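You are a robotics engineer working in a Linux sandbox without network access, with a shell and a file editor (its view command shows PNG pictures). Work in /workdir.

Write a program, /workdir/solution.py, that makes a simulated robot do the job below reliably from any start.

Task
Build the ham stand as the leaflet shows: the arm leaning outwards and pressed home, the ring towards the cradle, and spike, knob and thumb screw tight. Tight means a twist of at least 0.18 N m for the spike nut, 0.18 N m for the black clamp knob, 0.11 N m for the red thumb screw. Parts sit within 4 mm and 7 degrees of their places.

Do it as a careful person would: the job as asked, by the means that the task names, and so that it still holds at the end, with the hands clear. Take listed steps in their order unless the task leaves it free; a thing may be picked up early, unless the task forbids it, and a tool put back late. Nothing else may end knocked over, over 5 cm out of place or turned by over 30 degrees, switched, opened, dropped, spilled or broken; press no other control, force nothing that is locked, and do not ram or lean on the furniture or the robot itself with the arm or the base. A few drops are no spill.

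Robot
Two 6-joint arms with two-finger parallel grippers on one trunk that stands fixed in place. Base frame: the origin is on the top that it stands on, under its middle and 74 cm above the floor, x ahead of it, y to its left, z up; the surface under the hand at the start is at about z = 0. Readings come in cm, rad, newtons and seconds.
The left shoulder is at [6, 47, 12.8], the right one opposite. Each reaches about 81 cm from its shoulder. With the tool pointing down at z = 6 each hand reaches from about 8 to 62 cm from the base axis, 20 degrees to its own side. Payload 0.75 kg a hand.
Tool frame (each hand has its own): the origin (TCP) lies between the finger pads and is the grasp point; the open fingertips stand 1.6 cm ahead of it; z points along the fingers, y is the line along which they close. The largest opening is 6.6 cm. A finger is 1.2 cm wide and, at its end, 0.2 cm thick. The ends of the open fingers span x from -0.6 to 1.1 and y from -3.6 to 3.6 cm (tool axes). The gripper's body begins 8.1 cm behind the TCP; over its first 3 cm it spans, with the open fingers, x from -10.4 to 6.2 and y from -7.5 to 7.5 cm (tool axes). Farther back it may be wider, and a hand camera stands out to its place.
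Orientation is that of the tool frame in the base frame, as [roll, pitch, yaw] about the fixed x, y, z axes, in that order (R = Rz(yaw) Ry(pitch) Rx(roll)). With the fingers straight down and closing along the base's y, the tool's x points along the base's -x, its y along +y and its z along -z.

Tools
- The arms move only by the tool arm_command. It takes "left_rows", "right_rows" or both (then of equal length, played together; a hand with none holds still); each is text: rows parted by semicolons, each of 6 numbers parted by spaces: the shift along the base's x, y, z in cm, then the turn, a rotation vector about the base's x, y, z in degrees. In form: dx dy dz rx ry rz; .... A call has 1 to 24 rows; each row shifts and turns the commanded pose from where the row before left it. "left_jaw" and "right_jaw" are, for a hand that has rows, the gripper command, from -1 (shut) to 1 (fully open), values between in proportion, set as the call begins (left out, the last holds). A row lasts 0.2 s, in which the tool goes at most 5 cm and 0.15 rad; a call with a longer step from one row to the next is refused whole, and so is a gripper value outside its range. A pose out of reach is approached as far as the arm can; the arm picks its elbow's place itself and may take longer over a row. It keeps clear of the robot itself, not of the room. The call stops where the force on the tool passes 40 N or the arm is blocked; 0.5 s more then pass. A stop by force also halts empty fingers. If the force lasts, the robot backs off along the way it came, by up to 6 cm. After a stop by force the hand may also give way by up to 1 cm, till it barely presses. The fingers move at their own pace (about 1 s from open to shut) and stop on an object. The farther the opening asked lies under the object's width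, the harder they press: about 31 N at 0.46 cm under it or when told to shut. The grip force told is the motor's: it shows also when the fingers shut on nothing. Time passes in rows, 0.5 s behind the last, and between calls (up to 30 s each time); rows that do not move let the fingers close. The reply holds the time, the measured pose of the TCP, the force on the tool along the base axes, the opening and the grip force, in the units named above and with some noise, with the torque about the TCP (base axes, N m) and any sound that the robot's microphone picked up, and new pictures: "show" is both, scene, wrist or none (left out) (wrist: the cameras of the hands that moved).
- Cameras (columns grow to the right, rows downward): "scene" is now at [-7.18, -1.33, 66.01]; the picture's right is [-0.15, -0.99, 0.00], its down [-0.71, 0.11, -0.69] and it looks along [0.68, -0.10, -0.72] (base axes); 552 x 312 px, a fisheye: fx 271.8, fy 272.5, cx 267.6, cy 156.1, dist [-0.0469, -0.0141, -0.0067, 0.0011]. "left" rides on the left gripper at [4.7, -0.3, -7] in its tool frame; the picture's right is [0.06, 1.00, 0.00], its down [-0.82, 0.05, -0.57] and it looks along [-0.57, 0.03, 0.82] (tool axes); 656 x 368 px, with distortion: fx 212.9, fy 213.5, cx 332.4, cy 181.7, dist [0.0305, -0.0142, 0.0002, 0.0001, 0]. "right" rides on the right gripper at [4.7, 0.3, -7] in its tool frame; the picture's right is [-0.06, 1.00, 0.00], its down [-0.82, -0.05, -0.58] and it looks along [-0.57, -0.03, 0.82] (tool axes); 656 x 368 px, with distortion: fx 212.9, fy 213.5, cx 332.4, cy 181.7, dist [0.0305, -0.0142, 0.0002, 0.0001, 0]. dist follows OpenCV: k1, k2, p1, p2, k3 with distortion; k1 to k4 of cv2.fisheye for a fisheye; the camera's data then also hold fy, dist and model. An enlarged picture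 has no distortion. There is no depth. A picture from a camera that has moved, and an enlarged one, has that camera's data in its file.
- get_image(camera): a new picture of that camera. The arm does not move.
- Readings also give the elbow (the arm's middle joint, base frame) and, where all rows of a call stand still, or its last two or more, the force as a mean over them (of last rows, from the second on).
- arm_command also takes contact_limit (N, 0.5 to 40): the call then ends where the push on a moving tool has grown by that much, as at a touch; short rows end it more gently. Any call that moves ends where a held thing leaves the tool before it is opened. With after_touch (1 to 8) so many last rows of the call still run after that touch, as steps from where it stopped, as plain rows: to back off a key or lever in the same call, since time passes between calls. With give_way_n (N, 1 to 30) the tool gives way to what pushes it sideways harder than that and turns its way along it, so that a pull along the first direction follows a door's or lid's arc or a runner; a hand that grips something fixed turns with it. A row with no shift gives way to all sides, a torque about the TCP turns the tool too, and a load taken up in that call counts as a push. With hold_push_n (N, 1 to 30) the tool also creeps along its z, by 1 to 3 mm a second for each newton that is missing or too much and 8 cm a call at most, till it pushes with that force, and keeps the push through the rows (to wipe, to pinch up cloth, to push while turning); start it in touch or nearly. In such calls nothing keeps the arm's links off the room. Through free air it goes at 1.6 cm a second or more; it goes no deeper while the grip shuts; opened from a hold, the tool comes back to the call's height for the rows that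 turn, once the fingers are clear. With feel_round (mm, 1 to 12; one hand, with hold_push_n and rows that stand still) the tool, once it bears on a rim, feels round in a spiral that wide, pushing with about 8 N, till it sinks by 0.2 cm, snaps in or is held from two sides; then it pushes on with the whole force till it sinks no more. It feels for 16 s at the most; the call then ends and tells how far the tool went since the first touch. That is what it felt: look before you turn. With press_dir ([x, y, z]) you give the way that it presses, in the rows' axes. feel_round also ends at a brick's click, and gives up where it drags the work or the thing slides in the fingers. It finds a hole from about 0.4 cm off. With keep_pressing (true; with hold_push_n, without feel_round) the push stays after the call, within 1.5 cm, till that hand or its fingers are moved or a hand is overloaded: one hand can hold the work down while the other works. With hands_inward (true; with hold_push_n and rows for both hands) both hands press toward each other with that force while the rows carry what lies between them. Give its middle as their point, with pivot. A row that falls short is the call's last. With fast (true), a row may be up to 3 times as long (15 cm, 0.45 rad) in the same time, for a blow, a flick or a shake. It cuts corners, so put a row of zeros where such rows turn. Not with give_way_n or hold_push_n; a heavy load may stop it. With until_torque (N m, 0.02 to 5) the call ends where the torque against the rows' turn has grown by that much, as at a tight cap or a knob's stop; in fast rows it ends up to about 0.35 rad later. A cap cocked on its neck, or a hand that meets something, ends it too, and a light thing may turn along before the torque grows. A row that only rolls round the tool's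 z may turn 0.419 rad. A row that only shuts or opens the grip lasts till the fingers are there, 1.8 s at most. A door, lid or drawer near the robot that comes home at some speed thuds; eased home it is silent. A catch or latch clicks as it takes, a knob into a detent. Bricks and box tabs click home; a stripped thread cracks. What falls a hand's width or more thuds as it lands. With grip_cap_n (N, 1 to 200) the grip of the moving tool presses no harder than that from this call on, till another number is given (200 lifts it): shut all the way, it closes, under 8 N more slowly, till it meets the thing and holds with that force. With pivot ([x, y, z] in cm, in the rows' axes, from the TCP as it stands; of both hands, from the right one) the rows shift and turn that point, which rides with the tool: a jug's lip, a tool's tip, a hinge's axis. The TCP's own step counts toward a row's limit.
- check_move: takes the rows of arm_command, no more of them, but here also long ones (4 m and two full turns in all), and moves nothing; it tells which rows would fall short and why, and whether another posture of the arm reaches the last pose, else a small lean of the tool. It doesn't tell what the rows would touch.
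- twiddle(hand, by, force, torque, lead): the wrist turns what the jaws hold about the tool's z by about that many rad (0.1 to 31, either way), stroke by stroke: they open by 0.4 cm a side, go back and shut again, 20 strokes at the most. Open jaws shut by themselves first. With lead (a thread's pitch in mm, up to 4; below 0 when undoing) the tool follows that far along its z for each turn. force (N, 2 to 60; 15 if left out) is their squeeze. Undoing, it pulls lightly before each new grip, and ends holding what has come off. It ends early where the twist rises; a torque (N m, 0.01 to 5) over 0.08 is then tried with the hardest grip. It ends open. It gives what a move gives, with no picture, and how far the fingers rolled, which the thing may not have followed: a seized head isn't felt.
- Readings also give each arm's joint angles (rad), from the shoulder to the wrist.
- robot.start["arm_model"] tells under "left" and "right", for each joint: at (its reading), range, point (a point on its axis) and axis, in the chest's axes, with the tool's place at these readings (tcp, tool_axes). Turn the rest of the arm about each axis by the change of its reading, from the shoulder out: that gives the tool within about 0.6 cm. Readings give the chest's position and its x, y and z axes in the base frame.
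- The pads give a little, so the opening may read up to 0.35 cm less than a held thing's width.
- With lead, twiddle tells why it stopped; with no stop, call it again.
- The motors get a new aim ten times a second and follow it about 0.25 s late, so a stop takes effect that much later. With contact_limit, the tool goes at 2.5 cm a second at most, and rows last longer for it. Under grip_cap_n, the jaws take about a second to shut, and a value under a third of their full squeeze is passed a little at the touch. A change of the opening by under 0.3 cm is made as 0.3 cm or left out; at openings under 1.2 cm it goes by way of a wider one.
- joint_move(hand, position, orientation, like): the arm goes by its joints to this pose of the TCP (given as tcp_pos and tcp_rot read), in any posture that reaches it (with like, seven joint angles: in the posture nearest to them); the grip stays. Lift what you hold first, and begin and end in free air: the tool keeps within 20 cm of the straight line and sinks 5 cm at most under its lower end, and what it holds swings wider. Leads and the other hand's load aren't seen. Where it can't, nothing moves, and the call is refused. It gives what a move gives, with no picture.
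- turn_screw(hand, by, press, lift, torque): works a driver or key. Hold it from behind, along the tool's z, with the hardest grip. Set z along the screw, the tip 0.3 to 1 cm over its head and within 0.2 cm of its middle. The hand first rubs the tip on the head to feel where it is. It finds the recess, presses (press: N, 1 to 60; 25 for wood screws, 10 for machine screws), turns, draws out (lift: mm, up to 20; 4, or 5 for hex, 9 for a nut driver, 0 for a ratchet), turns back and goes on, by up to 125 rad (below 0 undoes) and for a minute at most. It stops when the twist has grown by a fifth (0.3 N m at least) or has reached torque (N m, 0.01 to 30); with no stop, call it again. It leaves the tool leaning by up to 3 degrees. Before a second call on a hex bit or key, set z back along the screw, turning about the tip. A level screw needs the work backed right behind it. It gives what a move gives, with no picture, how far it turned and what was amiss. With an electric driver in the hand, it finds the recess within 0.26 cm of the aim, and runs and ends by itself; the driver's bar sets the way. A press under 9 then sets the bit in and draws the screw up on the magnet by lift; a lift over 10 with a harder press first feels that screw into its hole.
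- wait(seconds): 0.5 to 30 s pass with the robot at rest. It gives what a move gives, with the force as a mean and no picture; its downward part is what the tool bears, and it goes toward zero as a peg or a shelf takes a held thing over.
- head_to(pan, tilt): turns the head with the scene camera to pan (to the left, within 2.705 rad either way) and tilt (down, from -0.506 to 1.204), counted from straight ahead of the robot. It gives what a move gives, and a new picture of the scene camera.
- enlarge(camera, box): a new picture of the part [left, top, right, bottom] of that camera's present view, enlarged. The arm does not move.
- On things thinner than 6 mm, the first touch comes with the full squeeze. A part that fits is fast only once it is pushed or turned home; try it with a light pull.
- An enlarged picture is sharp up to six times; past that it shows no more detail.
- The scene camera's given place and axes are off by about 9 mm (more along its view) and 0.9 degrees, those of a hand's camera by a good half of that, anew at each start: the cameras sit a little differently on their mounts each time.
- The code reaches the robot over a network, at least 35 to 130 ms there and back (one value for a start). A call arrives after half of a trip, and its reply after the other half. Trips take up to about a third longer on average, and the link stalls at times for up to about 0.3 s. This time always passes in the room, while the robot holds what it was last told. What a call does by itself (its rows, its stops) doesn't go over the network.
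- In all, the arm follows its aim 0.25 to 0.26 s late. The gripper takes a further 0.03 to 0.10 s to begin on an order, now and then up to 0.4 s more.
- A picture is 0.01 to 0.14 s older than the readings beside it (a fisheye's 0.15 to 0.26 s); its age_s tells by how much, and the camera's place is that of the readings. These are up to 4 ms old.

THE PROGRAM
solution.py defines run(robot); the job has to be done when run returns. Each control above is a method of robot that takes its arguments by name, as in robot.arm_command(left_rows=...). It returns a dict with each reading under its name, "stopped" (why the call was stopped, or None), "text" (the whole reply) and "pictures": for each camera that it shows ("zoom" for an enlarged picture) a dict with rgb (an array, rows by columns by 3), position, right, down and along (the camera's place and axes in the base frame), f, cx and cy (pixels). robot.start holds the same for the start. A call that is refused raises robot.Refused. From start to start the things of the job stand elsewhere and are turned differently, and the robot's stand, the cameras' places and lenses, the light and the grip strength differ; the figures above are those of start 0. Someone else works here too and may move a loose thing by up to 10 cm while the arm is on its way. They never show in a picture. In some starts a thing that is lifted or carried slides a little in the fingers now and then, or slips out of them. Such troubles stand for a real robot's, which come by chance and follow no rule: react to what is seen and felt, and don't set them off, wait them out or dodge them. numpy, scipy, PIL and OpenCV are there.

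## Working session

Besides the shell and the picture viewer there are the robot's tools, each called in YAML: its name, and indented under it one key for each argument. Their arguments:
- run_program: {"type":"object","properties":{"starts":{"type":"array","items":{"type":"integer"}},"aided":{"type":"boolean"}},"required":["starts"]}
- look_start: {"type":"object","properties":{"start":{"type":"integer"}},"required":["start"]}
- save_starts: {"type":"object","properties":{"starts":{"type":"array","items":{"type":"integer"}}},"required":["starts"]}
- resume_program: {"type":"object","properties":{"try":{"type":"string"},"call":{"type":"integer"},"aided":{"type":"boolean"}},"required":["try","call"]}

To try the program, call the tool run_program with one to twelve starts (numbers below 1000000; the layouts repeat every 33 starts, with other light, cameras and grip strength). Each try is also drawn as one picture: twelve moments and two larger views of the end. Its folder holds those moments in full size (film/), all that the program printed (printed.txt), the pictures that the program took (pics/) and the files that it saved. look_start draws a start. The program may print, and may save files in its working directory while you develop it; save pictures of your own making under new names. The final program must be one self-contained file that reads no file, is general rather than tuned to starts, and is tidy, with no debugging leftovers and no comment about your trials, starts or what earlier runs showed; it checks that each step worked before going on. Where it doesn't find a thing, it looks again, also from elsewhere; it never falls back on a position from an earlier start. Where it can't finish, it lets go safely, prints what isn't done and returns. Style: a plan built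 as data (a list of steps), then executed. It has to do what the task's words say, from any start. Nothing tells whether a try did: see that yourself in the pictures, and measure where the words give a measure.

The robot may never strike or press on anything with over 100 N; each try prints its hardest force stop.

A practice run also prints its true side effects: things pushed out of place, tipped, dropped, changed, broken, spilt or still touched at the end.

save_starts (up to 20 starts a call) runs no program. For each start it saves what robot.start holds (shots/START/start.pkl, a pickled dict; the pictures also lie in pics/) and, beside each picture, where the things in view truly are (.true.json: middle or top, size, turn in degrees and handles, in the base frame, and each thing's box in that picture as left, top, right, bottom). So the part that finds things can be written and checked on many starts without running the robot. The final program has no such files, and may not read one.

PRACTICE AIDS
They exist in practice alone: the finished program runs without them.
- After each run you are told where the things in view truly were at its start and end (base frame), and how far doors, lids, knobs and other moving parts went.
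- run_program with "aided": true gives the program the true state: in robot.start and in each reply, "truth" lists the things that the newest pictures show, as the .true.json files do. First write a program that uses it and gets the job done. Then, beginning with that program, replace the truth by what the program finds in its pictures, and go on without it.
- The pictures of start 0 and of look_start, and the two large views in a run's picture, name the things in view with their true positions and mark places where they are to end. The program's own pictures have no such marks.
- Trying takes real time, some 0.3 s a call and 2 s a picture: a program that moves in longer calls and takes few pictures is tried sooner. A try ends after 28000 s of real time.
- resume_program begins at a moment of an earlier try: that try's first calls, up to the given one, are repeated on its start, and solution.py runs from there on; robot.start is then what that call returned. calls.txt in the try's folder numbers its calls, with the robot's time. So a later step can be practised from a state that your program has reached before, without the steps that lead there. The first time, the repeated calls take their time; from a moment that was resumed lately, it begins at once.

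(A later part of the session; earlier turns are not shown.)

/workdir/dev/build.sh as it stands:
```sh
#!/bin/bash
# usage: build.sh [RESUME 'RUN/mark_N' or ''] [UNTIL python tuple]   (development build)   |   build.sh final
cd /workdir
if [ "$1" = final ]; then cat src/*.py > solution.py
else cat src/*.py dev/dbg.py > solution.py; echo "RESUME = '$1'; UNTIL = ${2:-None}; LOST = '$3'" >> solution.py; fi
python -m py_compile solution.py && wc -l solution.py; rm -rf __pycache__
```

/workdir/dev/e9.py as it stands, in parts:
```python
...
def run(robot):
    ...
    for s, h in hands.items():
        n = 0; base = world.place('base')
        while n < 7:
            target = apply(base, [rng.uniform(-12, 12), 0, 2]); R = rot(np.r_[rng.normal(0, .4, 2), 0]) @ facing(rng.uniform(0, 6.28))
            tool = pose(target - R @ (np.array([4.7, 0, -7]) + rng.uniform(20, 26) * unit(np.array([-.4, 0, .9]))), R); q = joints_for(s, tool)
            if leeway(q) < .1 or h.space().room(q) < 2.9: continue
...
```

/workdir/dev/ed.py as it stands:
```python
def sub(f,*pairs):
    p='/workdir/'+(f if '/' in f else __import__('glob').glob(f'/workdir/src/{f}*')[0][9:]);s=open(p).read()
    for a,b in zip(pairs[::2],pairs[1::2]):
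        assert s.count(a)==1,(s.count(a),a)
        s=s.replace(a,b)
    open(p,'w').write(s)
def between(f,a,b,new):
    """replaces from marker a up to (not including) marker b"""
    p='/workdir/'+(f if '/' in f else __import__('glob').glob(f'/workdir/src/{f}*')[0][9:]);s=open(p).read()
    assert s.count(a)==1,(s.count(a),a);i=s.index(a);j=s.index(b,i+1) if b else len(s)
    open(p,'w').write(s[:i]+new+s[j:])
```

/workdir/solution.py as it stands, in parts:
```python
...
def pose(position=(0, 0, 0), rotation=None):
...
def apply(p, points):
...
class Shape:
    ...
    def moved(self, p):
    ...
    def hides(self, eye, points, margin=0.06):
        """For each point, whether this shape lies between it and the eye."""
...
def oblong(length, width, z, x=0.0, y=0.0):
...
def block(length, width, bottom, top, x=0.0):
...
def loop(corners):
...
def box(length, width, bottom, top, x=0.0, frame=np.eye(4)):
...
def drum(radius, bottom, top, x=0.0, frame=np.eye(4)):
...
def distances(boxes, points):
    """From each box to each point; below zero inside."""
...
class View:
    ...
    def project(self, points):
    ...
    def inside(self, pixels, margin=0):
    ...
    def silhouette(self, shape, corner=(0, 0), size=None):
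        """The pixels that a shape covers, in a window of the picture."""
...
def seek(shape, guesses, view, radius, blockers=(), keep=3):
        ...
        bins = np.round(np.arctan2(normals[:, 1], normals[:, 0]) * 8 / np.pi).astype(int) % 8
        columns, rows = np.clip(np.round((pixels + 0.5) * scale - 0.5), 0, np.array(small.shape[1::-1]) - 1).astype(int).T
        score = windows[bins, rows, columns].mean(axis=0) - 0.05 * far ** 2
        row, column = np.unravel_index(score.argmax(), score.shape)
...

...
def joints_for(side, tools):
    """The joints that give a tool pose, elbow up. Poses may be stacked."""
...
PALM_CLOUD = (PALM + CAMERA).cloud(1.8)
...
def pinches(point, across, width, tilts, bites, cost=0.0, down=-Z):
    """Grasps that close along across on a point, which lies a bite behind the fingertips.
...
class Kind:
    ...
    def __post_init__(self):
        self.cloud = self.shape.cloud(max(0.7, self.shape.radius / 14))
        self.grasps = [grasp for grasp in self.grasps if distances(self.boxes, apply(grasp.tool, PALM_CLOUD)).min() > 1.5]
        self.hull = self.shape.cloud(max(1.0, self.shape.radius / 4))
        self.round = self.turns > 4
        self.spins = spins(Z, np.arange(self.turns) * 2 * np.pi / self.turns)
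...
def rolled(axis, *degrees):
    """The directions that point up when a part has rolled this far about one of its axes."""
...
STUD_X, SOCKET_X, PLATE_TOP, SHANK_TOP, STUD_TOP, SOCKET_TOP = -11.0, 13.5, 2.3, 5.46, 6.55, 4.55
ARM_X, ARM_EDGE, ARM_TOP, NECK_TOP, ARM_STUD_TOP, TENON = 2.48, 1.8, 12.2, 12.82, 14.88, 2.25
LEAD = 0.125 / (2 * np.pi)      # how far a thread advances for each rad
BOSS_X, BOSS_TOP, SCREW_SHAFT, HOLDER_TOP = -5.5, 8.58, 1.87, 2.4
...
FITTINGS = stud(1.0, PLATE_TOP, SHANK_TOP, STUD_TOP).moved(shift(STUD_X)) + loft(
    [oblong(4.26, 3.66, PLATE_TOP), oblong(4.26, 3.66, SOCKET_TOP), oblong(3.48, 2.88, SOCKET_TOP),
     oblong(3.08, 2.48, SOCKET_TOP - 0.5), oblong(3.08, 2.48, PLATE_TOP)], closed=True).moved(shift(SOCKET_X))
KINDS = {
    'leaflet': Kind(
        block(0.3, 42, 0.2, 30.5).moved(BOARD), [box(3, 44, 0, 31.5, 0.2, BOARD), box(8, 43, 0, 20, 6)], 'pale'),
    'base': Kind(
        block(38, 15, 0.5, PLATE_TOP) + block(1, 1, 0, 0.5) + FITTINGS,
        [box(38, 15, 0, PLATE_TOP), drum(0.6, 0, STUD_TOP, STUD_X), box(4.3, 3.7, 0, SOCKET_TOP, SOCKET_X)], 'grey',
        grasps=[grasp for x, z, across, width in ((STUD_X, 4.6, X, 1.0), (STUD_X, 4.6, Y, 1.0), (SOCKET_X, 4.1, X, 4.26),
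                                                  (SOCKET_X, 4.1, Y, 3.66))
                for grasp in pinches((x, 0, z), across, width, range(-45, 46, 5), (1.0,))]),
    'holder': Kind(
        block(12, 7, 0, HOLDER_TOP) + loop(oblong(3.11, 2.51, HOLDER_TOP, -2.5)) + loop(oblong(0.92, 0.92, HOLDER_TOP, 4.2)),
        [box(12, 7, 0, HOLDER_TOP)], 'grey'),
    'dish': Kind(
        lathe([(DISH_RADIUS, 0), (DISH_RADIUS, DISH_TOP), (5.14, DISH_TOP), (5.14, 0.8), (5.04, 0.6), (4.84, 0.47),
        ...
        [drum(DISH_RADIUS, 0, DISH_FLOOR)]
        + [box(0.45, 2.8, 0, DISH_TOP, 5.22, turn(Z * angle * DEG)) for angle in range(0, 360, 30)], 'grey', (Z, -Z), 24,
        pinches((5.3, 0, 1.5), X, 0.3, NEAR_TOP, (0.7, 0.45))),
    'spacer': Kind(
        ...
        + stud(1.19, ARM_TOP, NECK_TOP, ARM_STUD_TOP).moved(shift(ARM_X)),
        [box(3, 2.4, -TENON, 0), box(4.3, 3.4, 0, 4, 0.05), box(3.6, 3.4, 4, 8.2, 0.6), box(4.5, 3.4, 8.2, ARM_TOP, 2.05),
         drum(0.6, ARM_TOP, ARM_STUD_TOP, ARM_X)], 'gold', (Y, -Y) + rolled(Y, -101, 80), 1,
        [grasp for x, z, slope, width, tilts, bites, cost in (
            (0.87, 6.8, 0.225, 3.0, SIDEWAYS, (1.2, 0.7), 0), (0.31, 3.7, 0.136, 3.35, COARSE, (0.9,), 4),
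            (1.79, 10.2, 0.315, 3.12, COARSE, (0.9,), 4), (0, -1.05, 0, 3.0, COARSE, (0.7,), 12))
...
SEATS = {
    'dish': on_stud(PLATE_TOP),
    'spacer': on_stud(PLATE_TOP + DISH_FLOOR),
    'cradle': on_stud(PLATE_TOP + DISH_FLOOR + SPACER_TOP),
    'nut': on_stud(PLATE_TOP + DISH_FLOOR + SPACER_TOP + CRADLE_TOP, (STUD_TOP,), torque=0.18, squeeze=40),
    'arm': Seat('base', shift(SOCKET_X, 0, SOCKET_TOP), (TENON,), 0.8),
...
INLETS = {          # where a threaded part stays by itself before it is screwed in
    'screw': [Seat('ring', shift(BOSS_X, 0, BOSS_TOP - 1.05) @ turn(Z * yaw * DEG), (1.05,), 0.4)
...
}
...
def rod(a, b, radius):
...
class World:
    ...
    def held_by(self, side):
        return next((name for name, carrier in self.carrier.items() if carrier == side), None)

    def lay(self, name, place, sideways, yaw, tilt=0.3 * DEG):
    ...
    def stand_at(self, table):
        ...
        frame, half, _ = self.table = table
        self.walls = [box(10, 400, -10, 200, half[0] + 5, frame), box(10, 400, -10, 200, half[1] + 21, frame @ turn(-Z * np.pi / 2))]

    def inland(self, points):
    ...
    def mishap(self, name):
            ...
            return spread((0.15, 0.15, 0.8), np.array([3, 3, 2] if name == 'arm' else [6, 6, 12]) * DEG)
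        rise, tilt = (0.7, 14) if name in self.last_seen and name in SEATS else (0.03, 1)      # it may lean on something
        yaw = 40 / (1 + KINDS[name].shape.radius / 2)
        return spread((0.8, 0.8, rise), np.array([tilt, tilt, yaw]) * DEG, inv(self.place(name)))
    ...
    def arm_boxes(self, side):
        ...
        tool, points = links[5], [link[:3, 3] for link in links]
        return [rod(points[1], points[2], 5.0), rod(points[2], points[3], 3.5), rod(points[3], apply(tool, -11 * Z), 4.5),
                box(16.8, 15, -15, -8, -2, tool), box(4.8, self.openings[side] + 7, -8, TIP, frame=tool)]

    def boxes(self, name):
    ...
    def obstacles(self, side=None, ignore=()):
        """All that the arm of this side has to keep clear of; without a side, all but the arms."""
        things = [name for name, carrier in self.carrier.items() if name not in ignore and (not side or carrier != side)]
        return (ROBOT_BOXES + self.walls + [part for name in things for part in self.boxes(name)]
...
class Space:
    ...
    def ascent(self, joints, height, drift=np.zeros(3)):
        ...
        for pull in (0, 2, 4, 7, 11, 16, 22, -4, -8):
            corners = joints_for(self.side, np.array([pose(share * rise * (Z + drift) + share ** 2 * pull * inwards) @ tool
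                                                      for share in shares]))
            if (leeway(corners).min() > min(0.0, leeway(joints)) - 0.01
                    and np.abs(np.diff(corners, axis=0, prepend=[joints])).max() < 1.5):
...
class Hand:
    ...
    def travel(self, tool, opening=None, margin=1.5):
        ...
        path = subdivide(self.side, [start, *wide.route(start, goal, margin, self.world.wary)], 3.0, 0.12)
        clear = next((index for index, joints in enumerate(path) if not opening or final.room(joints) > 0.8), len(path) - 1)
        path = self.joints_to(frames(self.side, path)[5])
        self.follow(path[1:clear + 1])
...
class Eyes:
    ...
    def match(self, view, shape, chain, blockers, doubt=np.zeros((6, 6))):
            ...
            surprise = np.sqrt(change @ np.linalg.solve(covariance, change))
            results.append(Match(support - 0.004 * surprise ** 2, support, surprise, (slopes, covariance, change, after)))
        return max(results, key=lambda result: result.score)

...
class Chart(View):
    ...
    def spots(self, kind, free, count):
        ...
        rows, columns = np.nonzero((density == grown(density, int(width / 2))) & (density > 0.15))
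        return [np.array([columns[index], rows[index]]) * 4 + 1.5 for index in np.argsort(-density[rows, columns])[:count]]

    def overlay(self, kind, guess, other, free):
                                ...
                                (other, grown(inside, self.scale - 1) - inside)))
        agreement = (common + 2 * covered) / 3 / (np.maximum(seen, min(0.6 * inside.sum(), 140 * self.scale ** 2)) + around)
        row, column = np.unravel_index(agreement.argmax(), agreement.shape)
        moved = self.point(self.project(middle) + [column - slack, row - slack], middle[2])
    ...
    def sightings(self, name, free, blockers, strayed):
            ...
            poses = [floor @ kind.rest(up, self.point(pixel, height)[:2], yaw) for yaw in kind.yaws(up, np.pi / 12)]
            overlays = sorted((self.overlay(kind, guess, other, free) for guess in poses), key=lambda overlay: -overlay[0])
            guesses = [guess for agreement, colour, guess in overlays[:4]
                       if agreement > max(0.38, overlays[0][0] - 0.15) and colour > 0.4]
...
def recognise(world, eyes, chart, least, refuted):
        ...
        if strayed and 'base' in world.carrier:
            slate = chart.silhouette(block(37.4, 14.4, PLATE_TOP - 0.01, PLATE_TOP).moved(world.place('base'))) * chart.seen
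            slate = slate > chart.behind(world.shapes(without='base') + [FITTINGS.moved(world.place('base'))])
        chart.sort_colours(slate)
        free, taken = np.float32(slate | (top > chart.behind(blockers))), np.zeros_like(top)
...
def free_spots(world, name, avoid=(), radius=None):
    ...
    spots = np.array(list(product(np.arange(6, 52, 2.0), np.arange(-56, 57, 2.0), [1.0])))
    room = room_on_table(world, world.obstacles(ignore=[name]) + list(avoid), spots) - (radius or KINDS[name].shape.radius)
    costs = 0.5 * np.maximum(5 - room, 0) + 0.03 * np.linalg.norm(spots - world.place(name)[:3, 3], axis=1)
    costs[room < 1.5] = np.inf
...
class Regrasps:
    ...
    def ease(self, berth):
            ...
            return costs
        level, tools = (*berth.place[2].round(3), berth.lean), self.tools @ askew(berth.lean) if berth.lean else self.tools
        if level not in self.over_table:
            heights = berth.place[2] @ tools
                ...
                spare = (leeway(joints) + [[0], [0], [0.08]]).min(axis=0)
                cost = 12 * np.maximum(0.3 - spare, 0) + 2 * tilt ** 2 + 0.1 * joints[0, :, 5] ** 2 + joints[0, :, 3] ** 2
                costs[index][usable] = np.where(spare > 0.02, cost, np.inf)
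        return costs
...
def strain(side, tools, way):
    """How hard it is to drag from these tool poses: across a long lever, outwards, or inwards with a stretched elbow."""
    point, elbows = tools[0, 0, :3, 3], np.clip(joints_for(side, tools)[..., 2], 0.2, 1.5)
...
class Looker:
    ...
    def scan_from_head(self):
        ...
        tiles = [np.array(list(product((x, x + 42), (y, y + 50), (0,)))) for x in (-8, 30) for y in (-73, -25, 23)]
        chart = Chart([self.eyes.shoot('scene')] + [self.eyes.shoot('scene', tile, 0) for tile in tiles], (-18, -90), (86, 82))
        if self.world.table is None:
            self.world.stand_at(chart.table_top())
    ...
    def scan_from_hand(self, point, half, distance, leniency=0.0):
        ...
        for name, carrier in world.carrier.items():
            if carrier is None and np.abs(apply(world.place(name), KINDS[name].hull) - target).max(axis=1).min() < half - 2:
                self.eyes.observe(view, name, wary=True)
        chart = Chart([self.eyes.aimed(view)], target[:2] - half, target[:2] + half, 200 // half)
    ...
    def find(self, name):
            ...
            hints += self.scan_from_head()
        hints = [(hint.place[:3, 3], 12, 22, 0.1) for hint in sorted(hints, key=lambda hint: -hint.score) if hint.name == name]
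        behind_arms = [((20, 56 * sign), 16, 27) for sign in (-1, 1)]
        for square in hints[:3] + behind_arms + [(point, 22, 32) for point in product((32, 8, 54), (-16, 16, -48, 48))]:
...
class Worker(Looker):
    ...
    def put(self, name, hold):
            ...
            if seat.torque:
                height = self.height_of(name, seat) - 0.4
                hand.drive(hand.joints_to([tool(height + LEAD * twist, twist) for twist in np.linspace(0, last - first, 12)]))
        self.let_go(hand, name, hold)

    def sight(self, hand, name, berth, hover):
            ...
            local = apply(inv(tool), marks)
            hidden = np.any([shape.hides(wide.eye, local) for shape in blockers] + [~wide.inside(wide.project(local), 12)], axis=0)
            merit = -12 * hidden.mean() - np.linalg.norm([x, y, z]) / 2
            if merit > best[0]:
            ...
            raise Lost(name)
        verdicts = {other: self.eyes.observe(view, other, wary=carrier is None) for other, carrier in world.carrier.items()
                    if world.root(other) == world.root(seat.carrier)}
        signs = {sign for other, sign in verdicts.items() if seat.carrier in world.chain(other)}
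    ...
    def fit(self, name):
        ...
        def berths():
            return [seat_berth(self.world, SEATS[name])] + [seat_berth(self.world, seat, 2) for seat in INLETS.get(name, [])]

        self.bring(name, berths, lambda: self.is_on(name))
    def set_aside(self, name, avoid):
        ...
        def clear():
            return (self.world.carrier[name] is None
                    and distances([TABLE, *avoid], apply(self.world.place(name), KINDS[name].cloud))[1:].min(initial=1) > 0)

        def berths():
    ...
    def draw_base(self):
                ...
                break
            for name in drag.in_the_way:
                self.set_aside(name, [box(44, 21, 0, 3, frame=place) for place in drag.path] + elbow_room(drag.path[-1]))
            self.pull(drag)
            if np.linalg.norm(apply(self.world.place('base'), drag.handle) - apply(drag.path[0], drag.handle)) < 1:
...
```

```bash
cd /workdir && cat > /tmp/t.py <<'EOF'
exec(open('/workdir/dev/ed.py').read())
sub('30',
"""        columns, rows = np.clip(np.round((pixels + 0.5) * scale - 0.5), 0, np.array(small.shape[1::-1]) - 1).astype(int).T
""", """        pixels = np.round((pixels + 0.5) * scale - 0.5).astype(int)
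        columns, rows = np.clip(pixels, 0, np.array(small.shape[1::-1]) - 1).T
""")
sub('50',
"""        self.grasps = [grasp for grasp in self.grasps if distances(self.boxes, apply(grasp.tool, PALM_CLOUD)).min() > 1.5]
""", """        self.grasps = [grasp for grasp in self.grasps
                       if distances(self.boxes, apply(grasp.tool, PALM_CLOUD)).min() > 1.5]
""",
"""        grasps=[grasp for x, z, across, width in ((STUD_X, 4.6, X, 1.0), (STUD_X, 4.6, Y, 1.0), (SOCKET_X, 4.1, X, 4.26),
                                                  (SOCKET_X, 4.1, Y, 3.66))
""", """        grasps=[grasp for x, z, across, width in ((STUD_X, 4.6, X, 1.0), (STUD_X, 4.6, Y, 1.0),
                                                  (SOCKET_X, 4.1, X, 4.26), (SOCKET_X, 4.1, Y, 3.66))
""",
"""        block(12, 7, 0, HOLDER_TOP) + loop(oblong(3.11, 2.51, HOLDER_TOP, -2.5)) + loop(oblong(0.92, 0.92, HOLDER_TOP, 4.2)),
""", """        block(12, 7, 0, HOLDER_TOP) + loop(oblong(3.11, 2.51, HOLDER_TOP, -2.5))
        + loop(oblong(0.92, 0.92, HOLDER_TOP, 4.2)),
""",
"""for angle in range(0, 360, 30)], 'grey', (Z, -Z), 24,
        pinches(""", """for angle in range(0, 360, 30)],
        'grey', (Z, -Z), 24, pinches(""",
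"""box(3.6, 3.4, 4, 8.2, 0.6), box(4.5, 3.4, 8.2, ARM_TOP, 2.05),
         drum(0.6, ARM_TOP, ARM_STUD_TOP, ARM_X)], 'gold', (Y, -Y) + rolled(Y, -101, 80), 1,
""", """box(3.6, 3.4, 4, 8.2, 0.6),
         box(4.5, 3.4, 8.2, ARM_TOP, 2.05), drum(0.6, ARM_TOP, ARM_STUD_TOP, ARM_X)],
        'gold', (Y, -Y) + rolled(Y, -101, 80), 1,
""")
sub('55',
"""        self.walls = [box(10, 400, -10, 200, half[0] + 5, frame), box(10,""",
"""        self.walls = [box(10, 400, -10, 200, half[0] + 5, frame),
                      box(10,""",
"""        rise, tilt = (0.7, 14) if name in self.last_seen and name in SEATS else (0.03, 1)      # it may lean on something
""", """        may_lean = name in self.last_seen and name in SEATS
        rise, tilt = (0.7, 14) if may_lean else (0.03, 1)
""",
"""rod(points[2], points[3], 3.5), rod(points[3], apply(tool, -11 * Z), 4.5),
                box(16.8, 15, -15, -8, -2, tool), box(""", """rod(points[2], points[3], 3.5),
                rod(points[3], apply(tool, -11 * Z), 4.5), box(16.8, 15, -15, -8, -2, tool),
                box(""",
"""self.carrier.items() if name not in ignore and (not side or carrier != side)]""", """self.carrier.items()
                  if name not in ignore and (not side or carrier != side)]""",
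"""            corners = joints_for(self.side, np.array([pose(share * rise * (Z + drift) + share ** 2 * pull * inwards) @ tool
                                                      for share in shares]))
""", """            tools = [pose(share * rise * (Z + drift) + share ** 2 * pull * inwards) @ tool for share in shares]
            corners = joints_for(self.side, np.array(tools))
""")
sub('60', """final.room(joints) > 0.8), len(path) - 1)""", """final.room(joints) > 0.8),
                     len(path) - 1)""")
sub('65', """            results.append(Match(support - 0.004 * surprise ** 2, support, surprise, (slopes, covariance, change, after)))
""", """            update = slopes, covariance, change, after
            results.append(Match(support - 0.004 * surprise ** 2, support, surprise, update))
""")
sub('70',
"""        return [np.array([columns[index], rows[index]]) * 4 + 1.5 for index in np.argsort(-density[rows, columns])[:count]]
""", """        return np.c_[columns, rows][np.argsort(-density[rows, columns])[:count]] * 4 + 1.5
""",
"""        agreement = (common + 2 * covered) / 3 / (np.maximum(seen, min(0.6 * inside.sum(), 140 * self.scale ** 2)) + around)
""", """        area = np.maximum(seen, min(0.6 * inside.sum(), 140 * self.scale ** 2))
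        agreement = (common + 2 * covered) / 3 / (area + around)
""",
"""            overlays = sorted((self.overlay(kind, guess, other, free) for guess in poses), key=lambda overlay: -overlay[0])
""", """            overlays = sorted((self.overlay(kind, guess, other, free) for guess in poses), key=lambda item: -item[0])
""",
"""            slate = chart.silhouette(block(37.4, 14.4, PLATE_TOP - 0.01, PLATE_TOP).moved(world.place('base'))) * chart.seen
            slate = slate > chart.behind(world.shapes(without='base') + [FITTINGS.moved(world.place('base'))])
""", """            base = world.place('base')
            slate = chart.silhouette(block(37.4, 14.4, PLATE_TOP - 0.01, PLATE_TOP).moved(base)) * chart.seen
            slate = slate > chart.behind(world.shapes(without='base') + [FITTINGS.moved(base)])
""")
sub('75',
"""    room = room_on_table(world, world.obstacles(ignore=[name]) + list(avoid), spots) - (radius or KINDS[name].shape.radius)
""", """    boxes = world.obstacles(ignore=[name]) + list(avoid)
    room = room_on_table(world, boxes, spots) - (radius or KINDS[name].shape.radius)
""",
"""        level, tools = (*berth.place[2].round(3), berth.lean), self.tools @ askew(berth.lean) if berth.lean else self.tools
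""", """        level = (*berth.place[2].round(3), berth.lean)
        tools = self.tools @ askew(berth.lean) if berth.lean else self.tools
""",
"""                cost = 12 * np.maximum(0.3 - spare, 0) + 2 * tilt ** 2 + 0.1 * joints[0, :, 5] ** 2 + joints[0, :, 3] ** 2
""", """                rolls = 0.1 * joints[0, :, 5] ** 2 + joints[0, :, 3] ** 2
                cost = 12 * np.maximum(0.3 - spare, 0) + 2 * tilt ** 2 + rolls
""",
'''"""How hard it is to drag from these tool poses: across a long lever, outwards, or inwards with a stretched elbow."""''',
'''"""How hard it is to drag from these tool poses: across a long lever, outwards, or with a stretched elbow."""''')
sub('80',
"""        chart = Chart([self.eyes.shoot('scene')] + [self.eyes.shoot('scene', tile, 0) for tile in tiles], (-18, -90), (86, 82))
""", """        views = [self.eyes.shoot('scene')] + [self.eyes.shoot('scene', tile, 0) for tile in tiles]
        chart = Chart(views, (-18, -90), (86, 82))
""",
"""            if carrier is None and np.abs(apply(world.place(name), KINDS[name].hull) - target).max(axis=1).min() < half - 2:
""", """            offsets = np.abs(apply(world.place(name), KINDS[name].hull) - target)
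            if carrier is None and offsets.max(axis=1).min() < half - 2:
""",
"""        hints = [(hint.place[:3, 3], 12, 22, 0.1) for hint in sorted(hints, key=lambda hint: -hint.score) if hint.name == name]
""", """        hints.sort(key=lambda hint: -hint.score)
        hints = [(hint.place[:3, 3], 12, 22, 0.1) for hint in hints if hint.name == name]
""")
sub('85',
"""                height = self.height_of(name, seat) - 0.4
                hand.drive(hand.joints_to([tool(height + LEAD * twist, twist) for twist in np.linspace(0, last - first, 12)]))
""", """                height, twists = self.height_of(name, seat) - 0.4, np.linspace(0, last - first, 12)
                hand.drive(hand.joints_to([tool(height + LEAD * twist, twist) for twist in twists]))
""",
"""            hidden = np.any([shape.hides(wide.eye, local) for shape in blockers] + [~wide.inside(wide.project(local), 12)], axis=0)
""", """            hidden = np.any([shape.hides(wide.eye, local) for shape in blockers], axis=0)
            hidden |= ~wide.inside(wide.project(local), 12)
""",
"""        verdicts = {other: self.eyes.observe(view, other, wary=carrier is None) for other, carrier in world.carrier.items()
                    if world.root""", """        verdicts = {other: self.eyes.observe(view, other, wary=carrier is None)
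                    for other, carrier in world.carrier.items() if world.root""",
"""            return [seat_berth(self.world, SEATS[name])] + [seat_berth(self.world, seat, 2) for seat in INLETS.get(name, [])]
""", """            inlets = [seat_berth(self.world, seat, 2) for seat in INLETS.get(name, [])]
            return [seat_berth(self.world, SEATS[name])] + inlets
""",
"""            return (self.world.carrier[name] is None
                    and distances([TABLE, *avoid], apply(self.world.place(name), KINDS[name].cloud))[1:].min(initial=1) > 0)
""", """            gaps = distances([TABLE, *avoid], apply(self.world.place(name), KINDS[name].cloud))[1:]
            return self.world.carrier[name] is None and gaps.min(initial=1) > 0
""",
"""            for name in drag.in_the_way:
                self.set_aside(name, [box(44, 21, 0, 3, frame=place) for place in drag.path] + elbow_room(drag.path[-1]))
""", """            swept = [box(44, 21, 0, 3, frame=place) for place in drag.path]
            for name in drag.in_the_way:
                self.set_aside(name, swept + elbow_room(drag.path[-1]))
""")
EOF
python /tmp/t.py; dev/build.sh final; awk 'length>120{print FILENAME":"FNR": "length": "$0}' src/*.py; grep -n "print(" solution.py; python -c "
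import time;t=time.time();import solution;print(time.time()-t)"; rm -rf __pycache__; mkdir -p backups/041 && cp -r src solution.py backups/041/
```

```text
2512 solution.py
2369:        print(f'The {name} has borne a twist of {twist:.2f} N m.')
2477:        print(f'{action.__name__}: {trouble}')
2510:        print('Not done:', ', '.join(' '.join(step) for step in undone))
2512:        print('The ham stand is built.')
1.8337490558624268
```

run_program:
  starts: [156]

```text
start 156: the program ran to its end; ended at 1380 s after 823 calls; force stops 0; side effects: none; picture: runs/041_start156/film.png
truly, at the start (base frame, cm): slate stand base middle [26.0, 5.0, 3.3], turned -90.0 degrees; steel drip dish middle [42.3, 53.6, 1.0], turned -35.0 degrees; black spacer middle [14.5, 33.3, 1.0], turned -3.0 degrees; steel ham cradle middle [8.9, 18.1, 2.1], turned 2.0 degrees; hoof ring middle [14.4, -28.7, 4.3], turned -66.0 degrees; thick brass washer middle [13.8, -18.2, 0.5], turned 33.0 degrees; spike nut middle [27.8, 34.9, 1.3], turned 135.0 degrees; wooden stand arm middle [39.7, 5.1, 1.7], turned 159.0 degrees; black clamp knob middle [38.0, -8.6, 1.4], turned 25.0 degrees; red thumb screw middle [41.2, -34.5, 0.9], turned -168.0 degrees; small parts holder middle [34.5, -25.0, 1.2], turned 180.0 degrees; leaflet middle [57.5, 11.4, 13.3], turned -90.0 degrees
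truly, at the end (base frame, cm): slate stand base middle [25.8, 2.1, 3.3], turned -91.0 degrees; steel drip dish middle [25.9, 13.2, 3.3], turned -94.0 degrees; black spacer middle [25.9, 13.2, 3.7], turned -22.0 degrees; steel ham cradle middle [25.9, 13.2, 6.8], turned 89.0 degrees; hoof ring middle [25.6, -11.3, 21.1], turned -92.0 degrees; thick brass washer middle [25.5, -13.9, 18.1], turned -82.0 degrees; spike nut middle [25.9, 13.1, 7.5], turned 48.0 degrees; wooden stand arm middle [25.6, -12.5, 10.9], turned -91.0 degrees; black clamp knob middle [25.6, -13.9, 19.9], turned 134.0 degrees; red thumb screw middle [25.7, -8.4, 25.6], turned -137.0 degrees; small parts holder middle [34.5, -25.0, 1.2], turned 180.0 degrees
fit: the dish has slipped out of the fingers
fit: the nut has slipped out of the fingers
The nut has borne a twist of 0.34 N m.
The knob has borne a twist of 0.32 N m.
The screw has borne a twist of 0.26 N m.
The ham stand is built.
```

View /workdir/runs/041_start156/film.png

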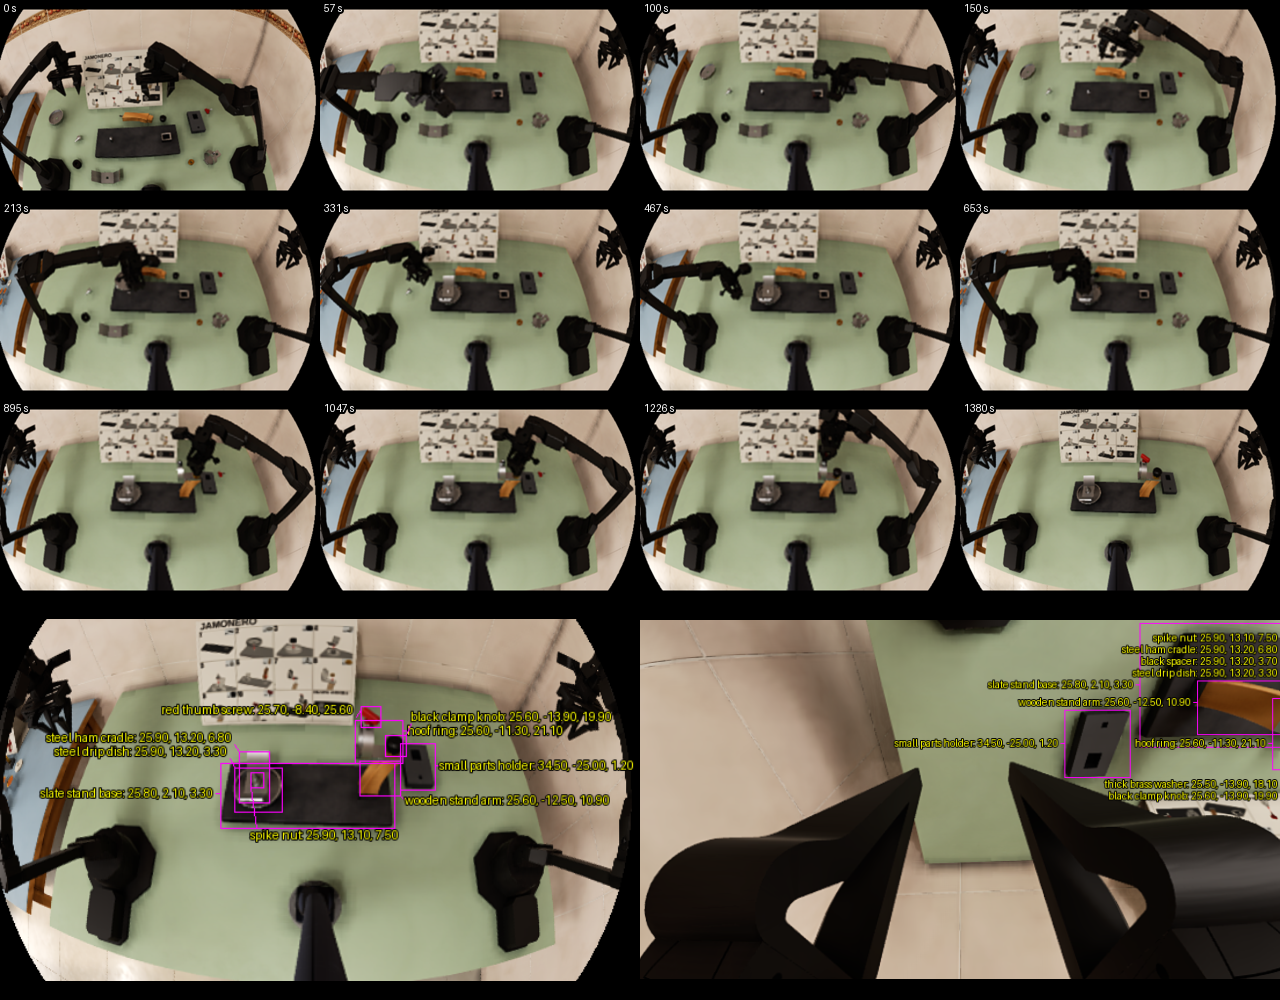

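```bash
cd /workdir && cmp solution.py backups/041/solution.py && ls runs | tail -5 && ls runs | sed 's/.*start//; s/_.*//' | sort -n | uniq | tr '\n' ' '
```

```text
038_start154
038_start155
039_start142
040_start149
041_start156
0 2 3 4 6 8 9 10 11 12 14 16 17 18 21 22 25 31 32 33 39 43 45 49 50 53 54 55 59 60 64 66 67 76 83 86 87 88 97 101 102 104 107 108 110 112 117 118 122 123 129 134 135 137 140 141 142 143 145 149 150 151 154 155 156 990004 990007 990014 990015 
```

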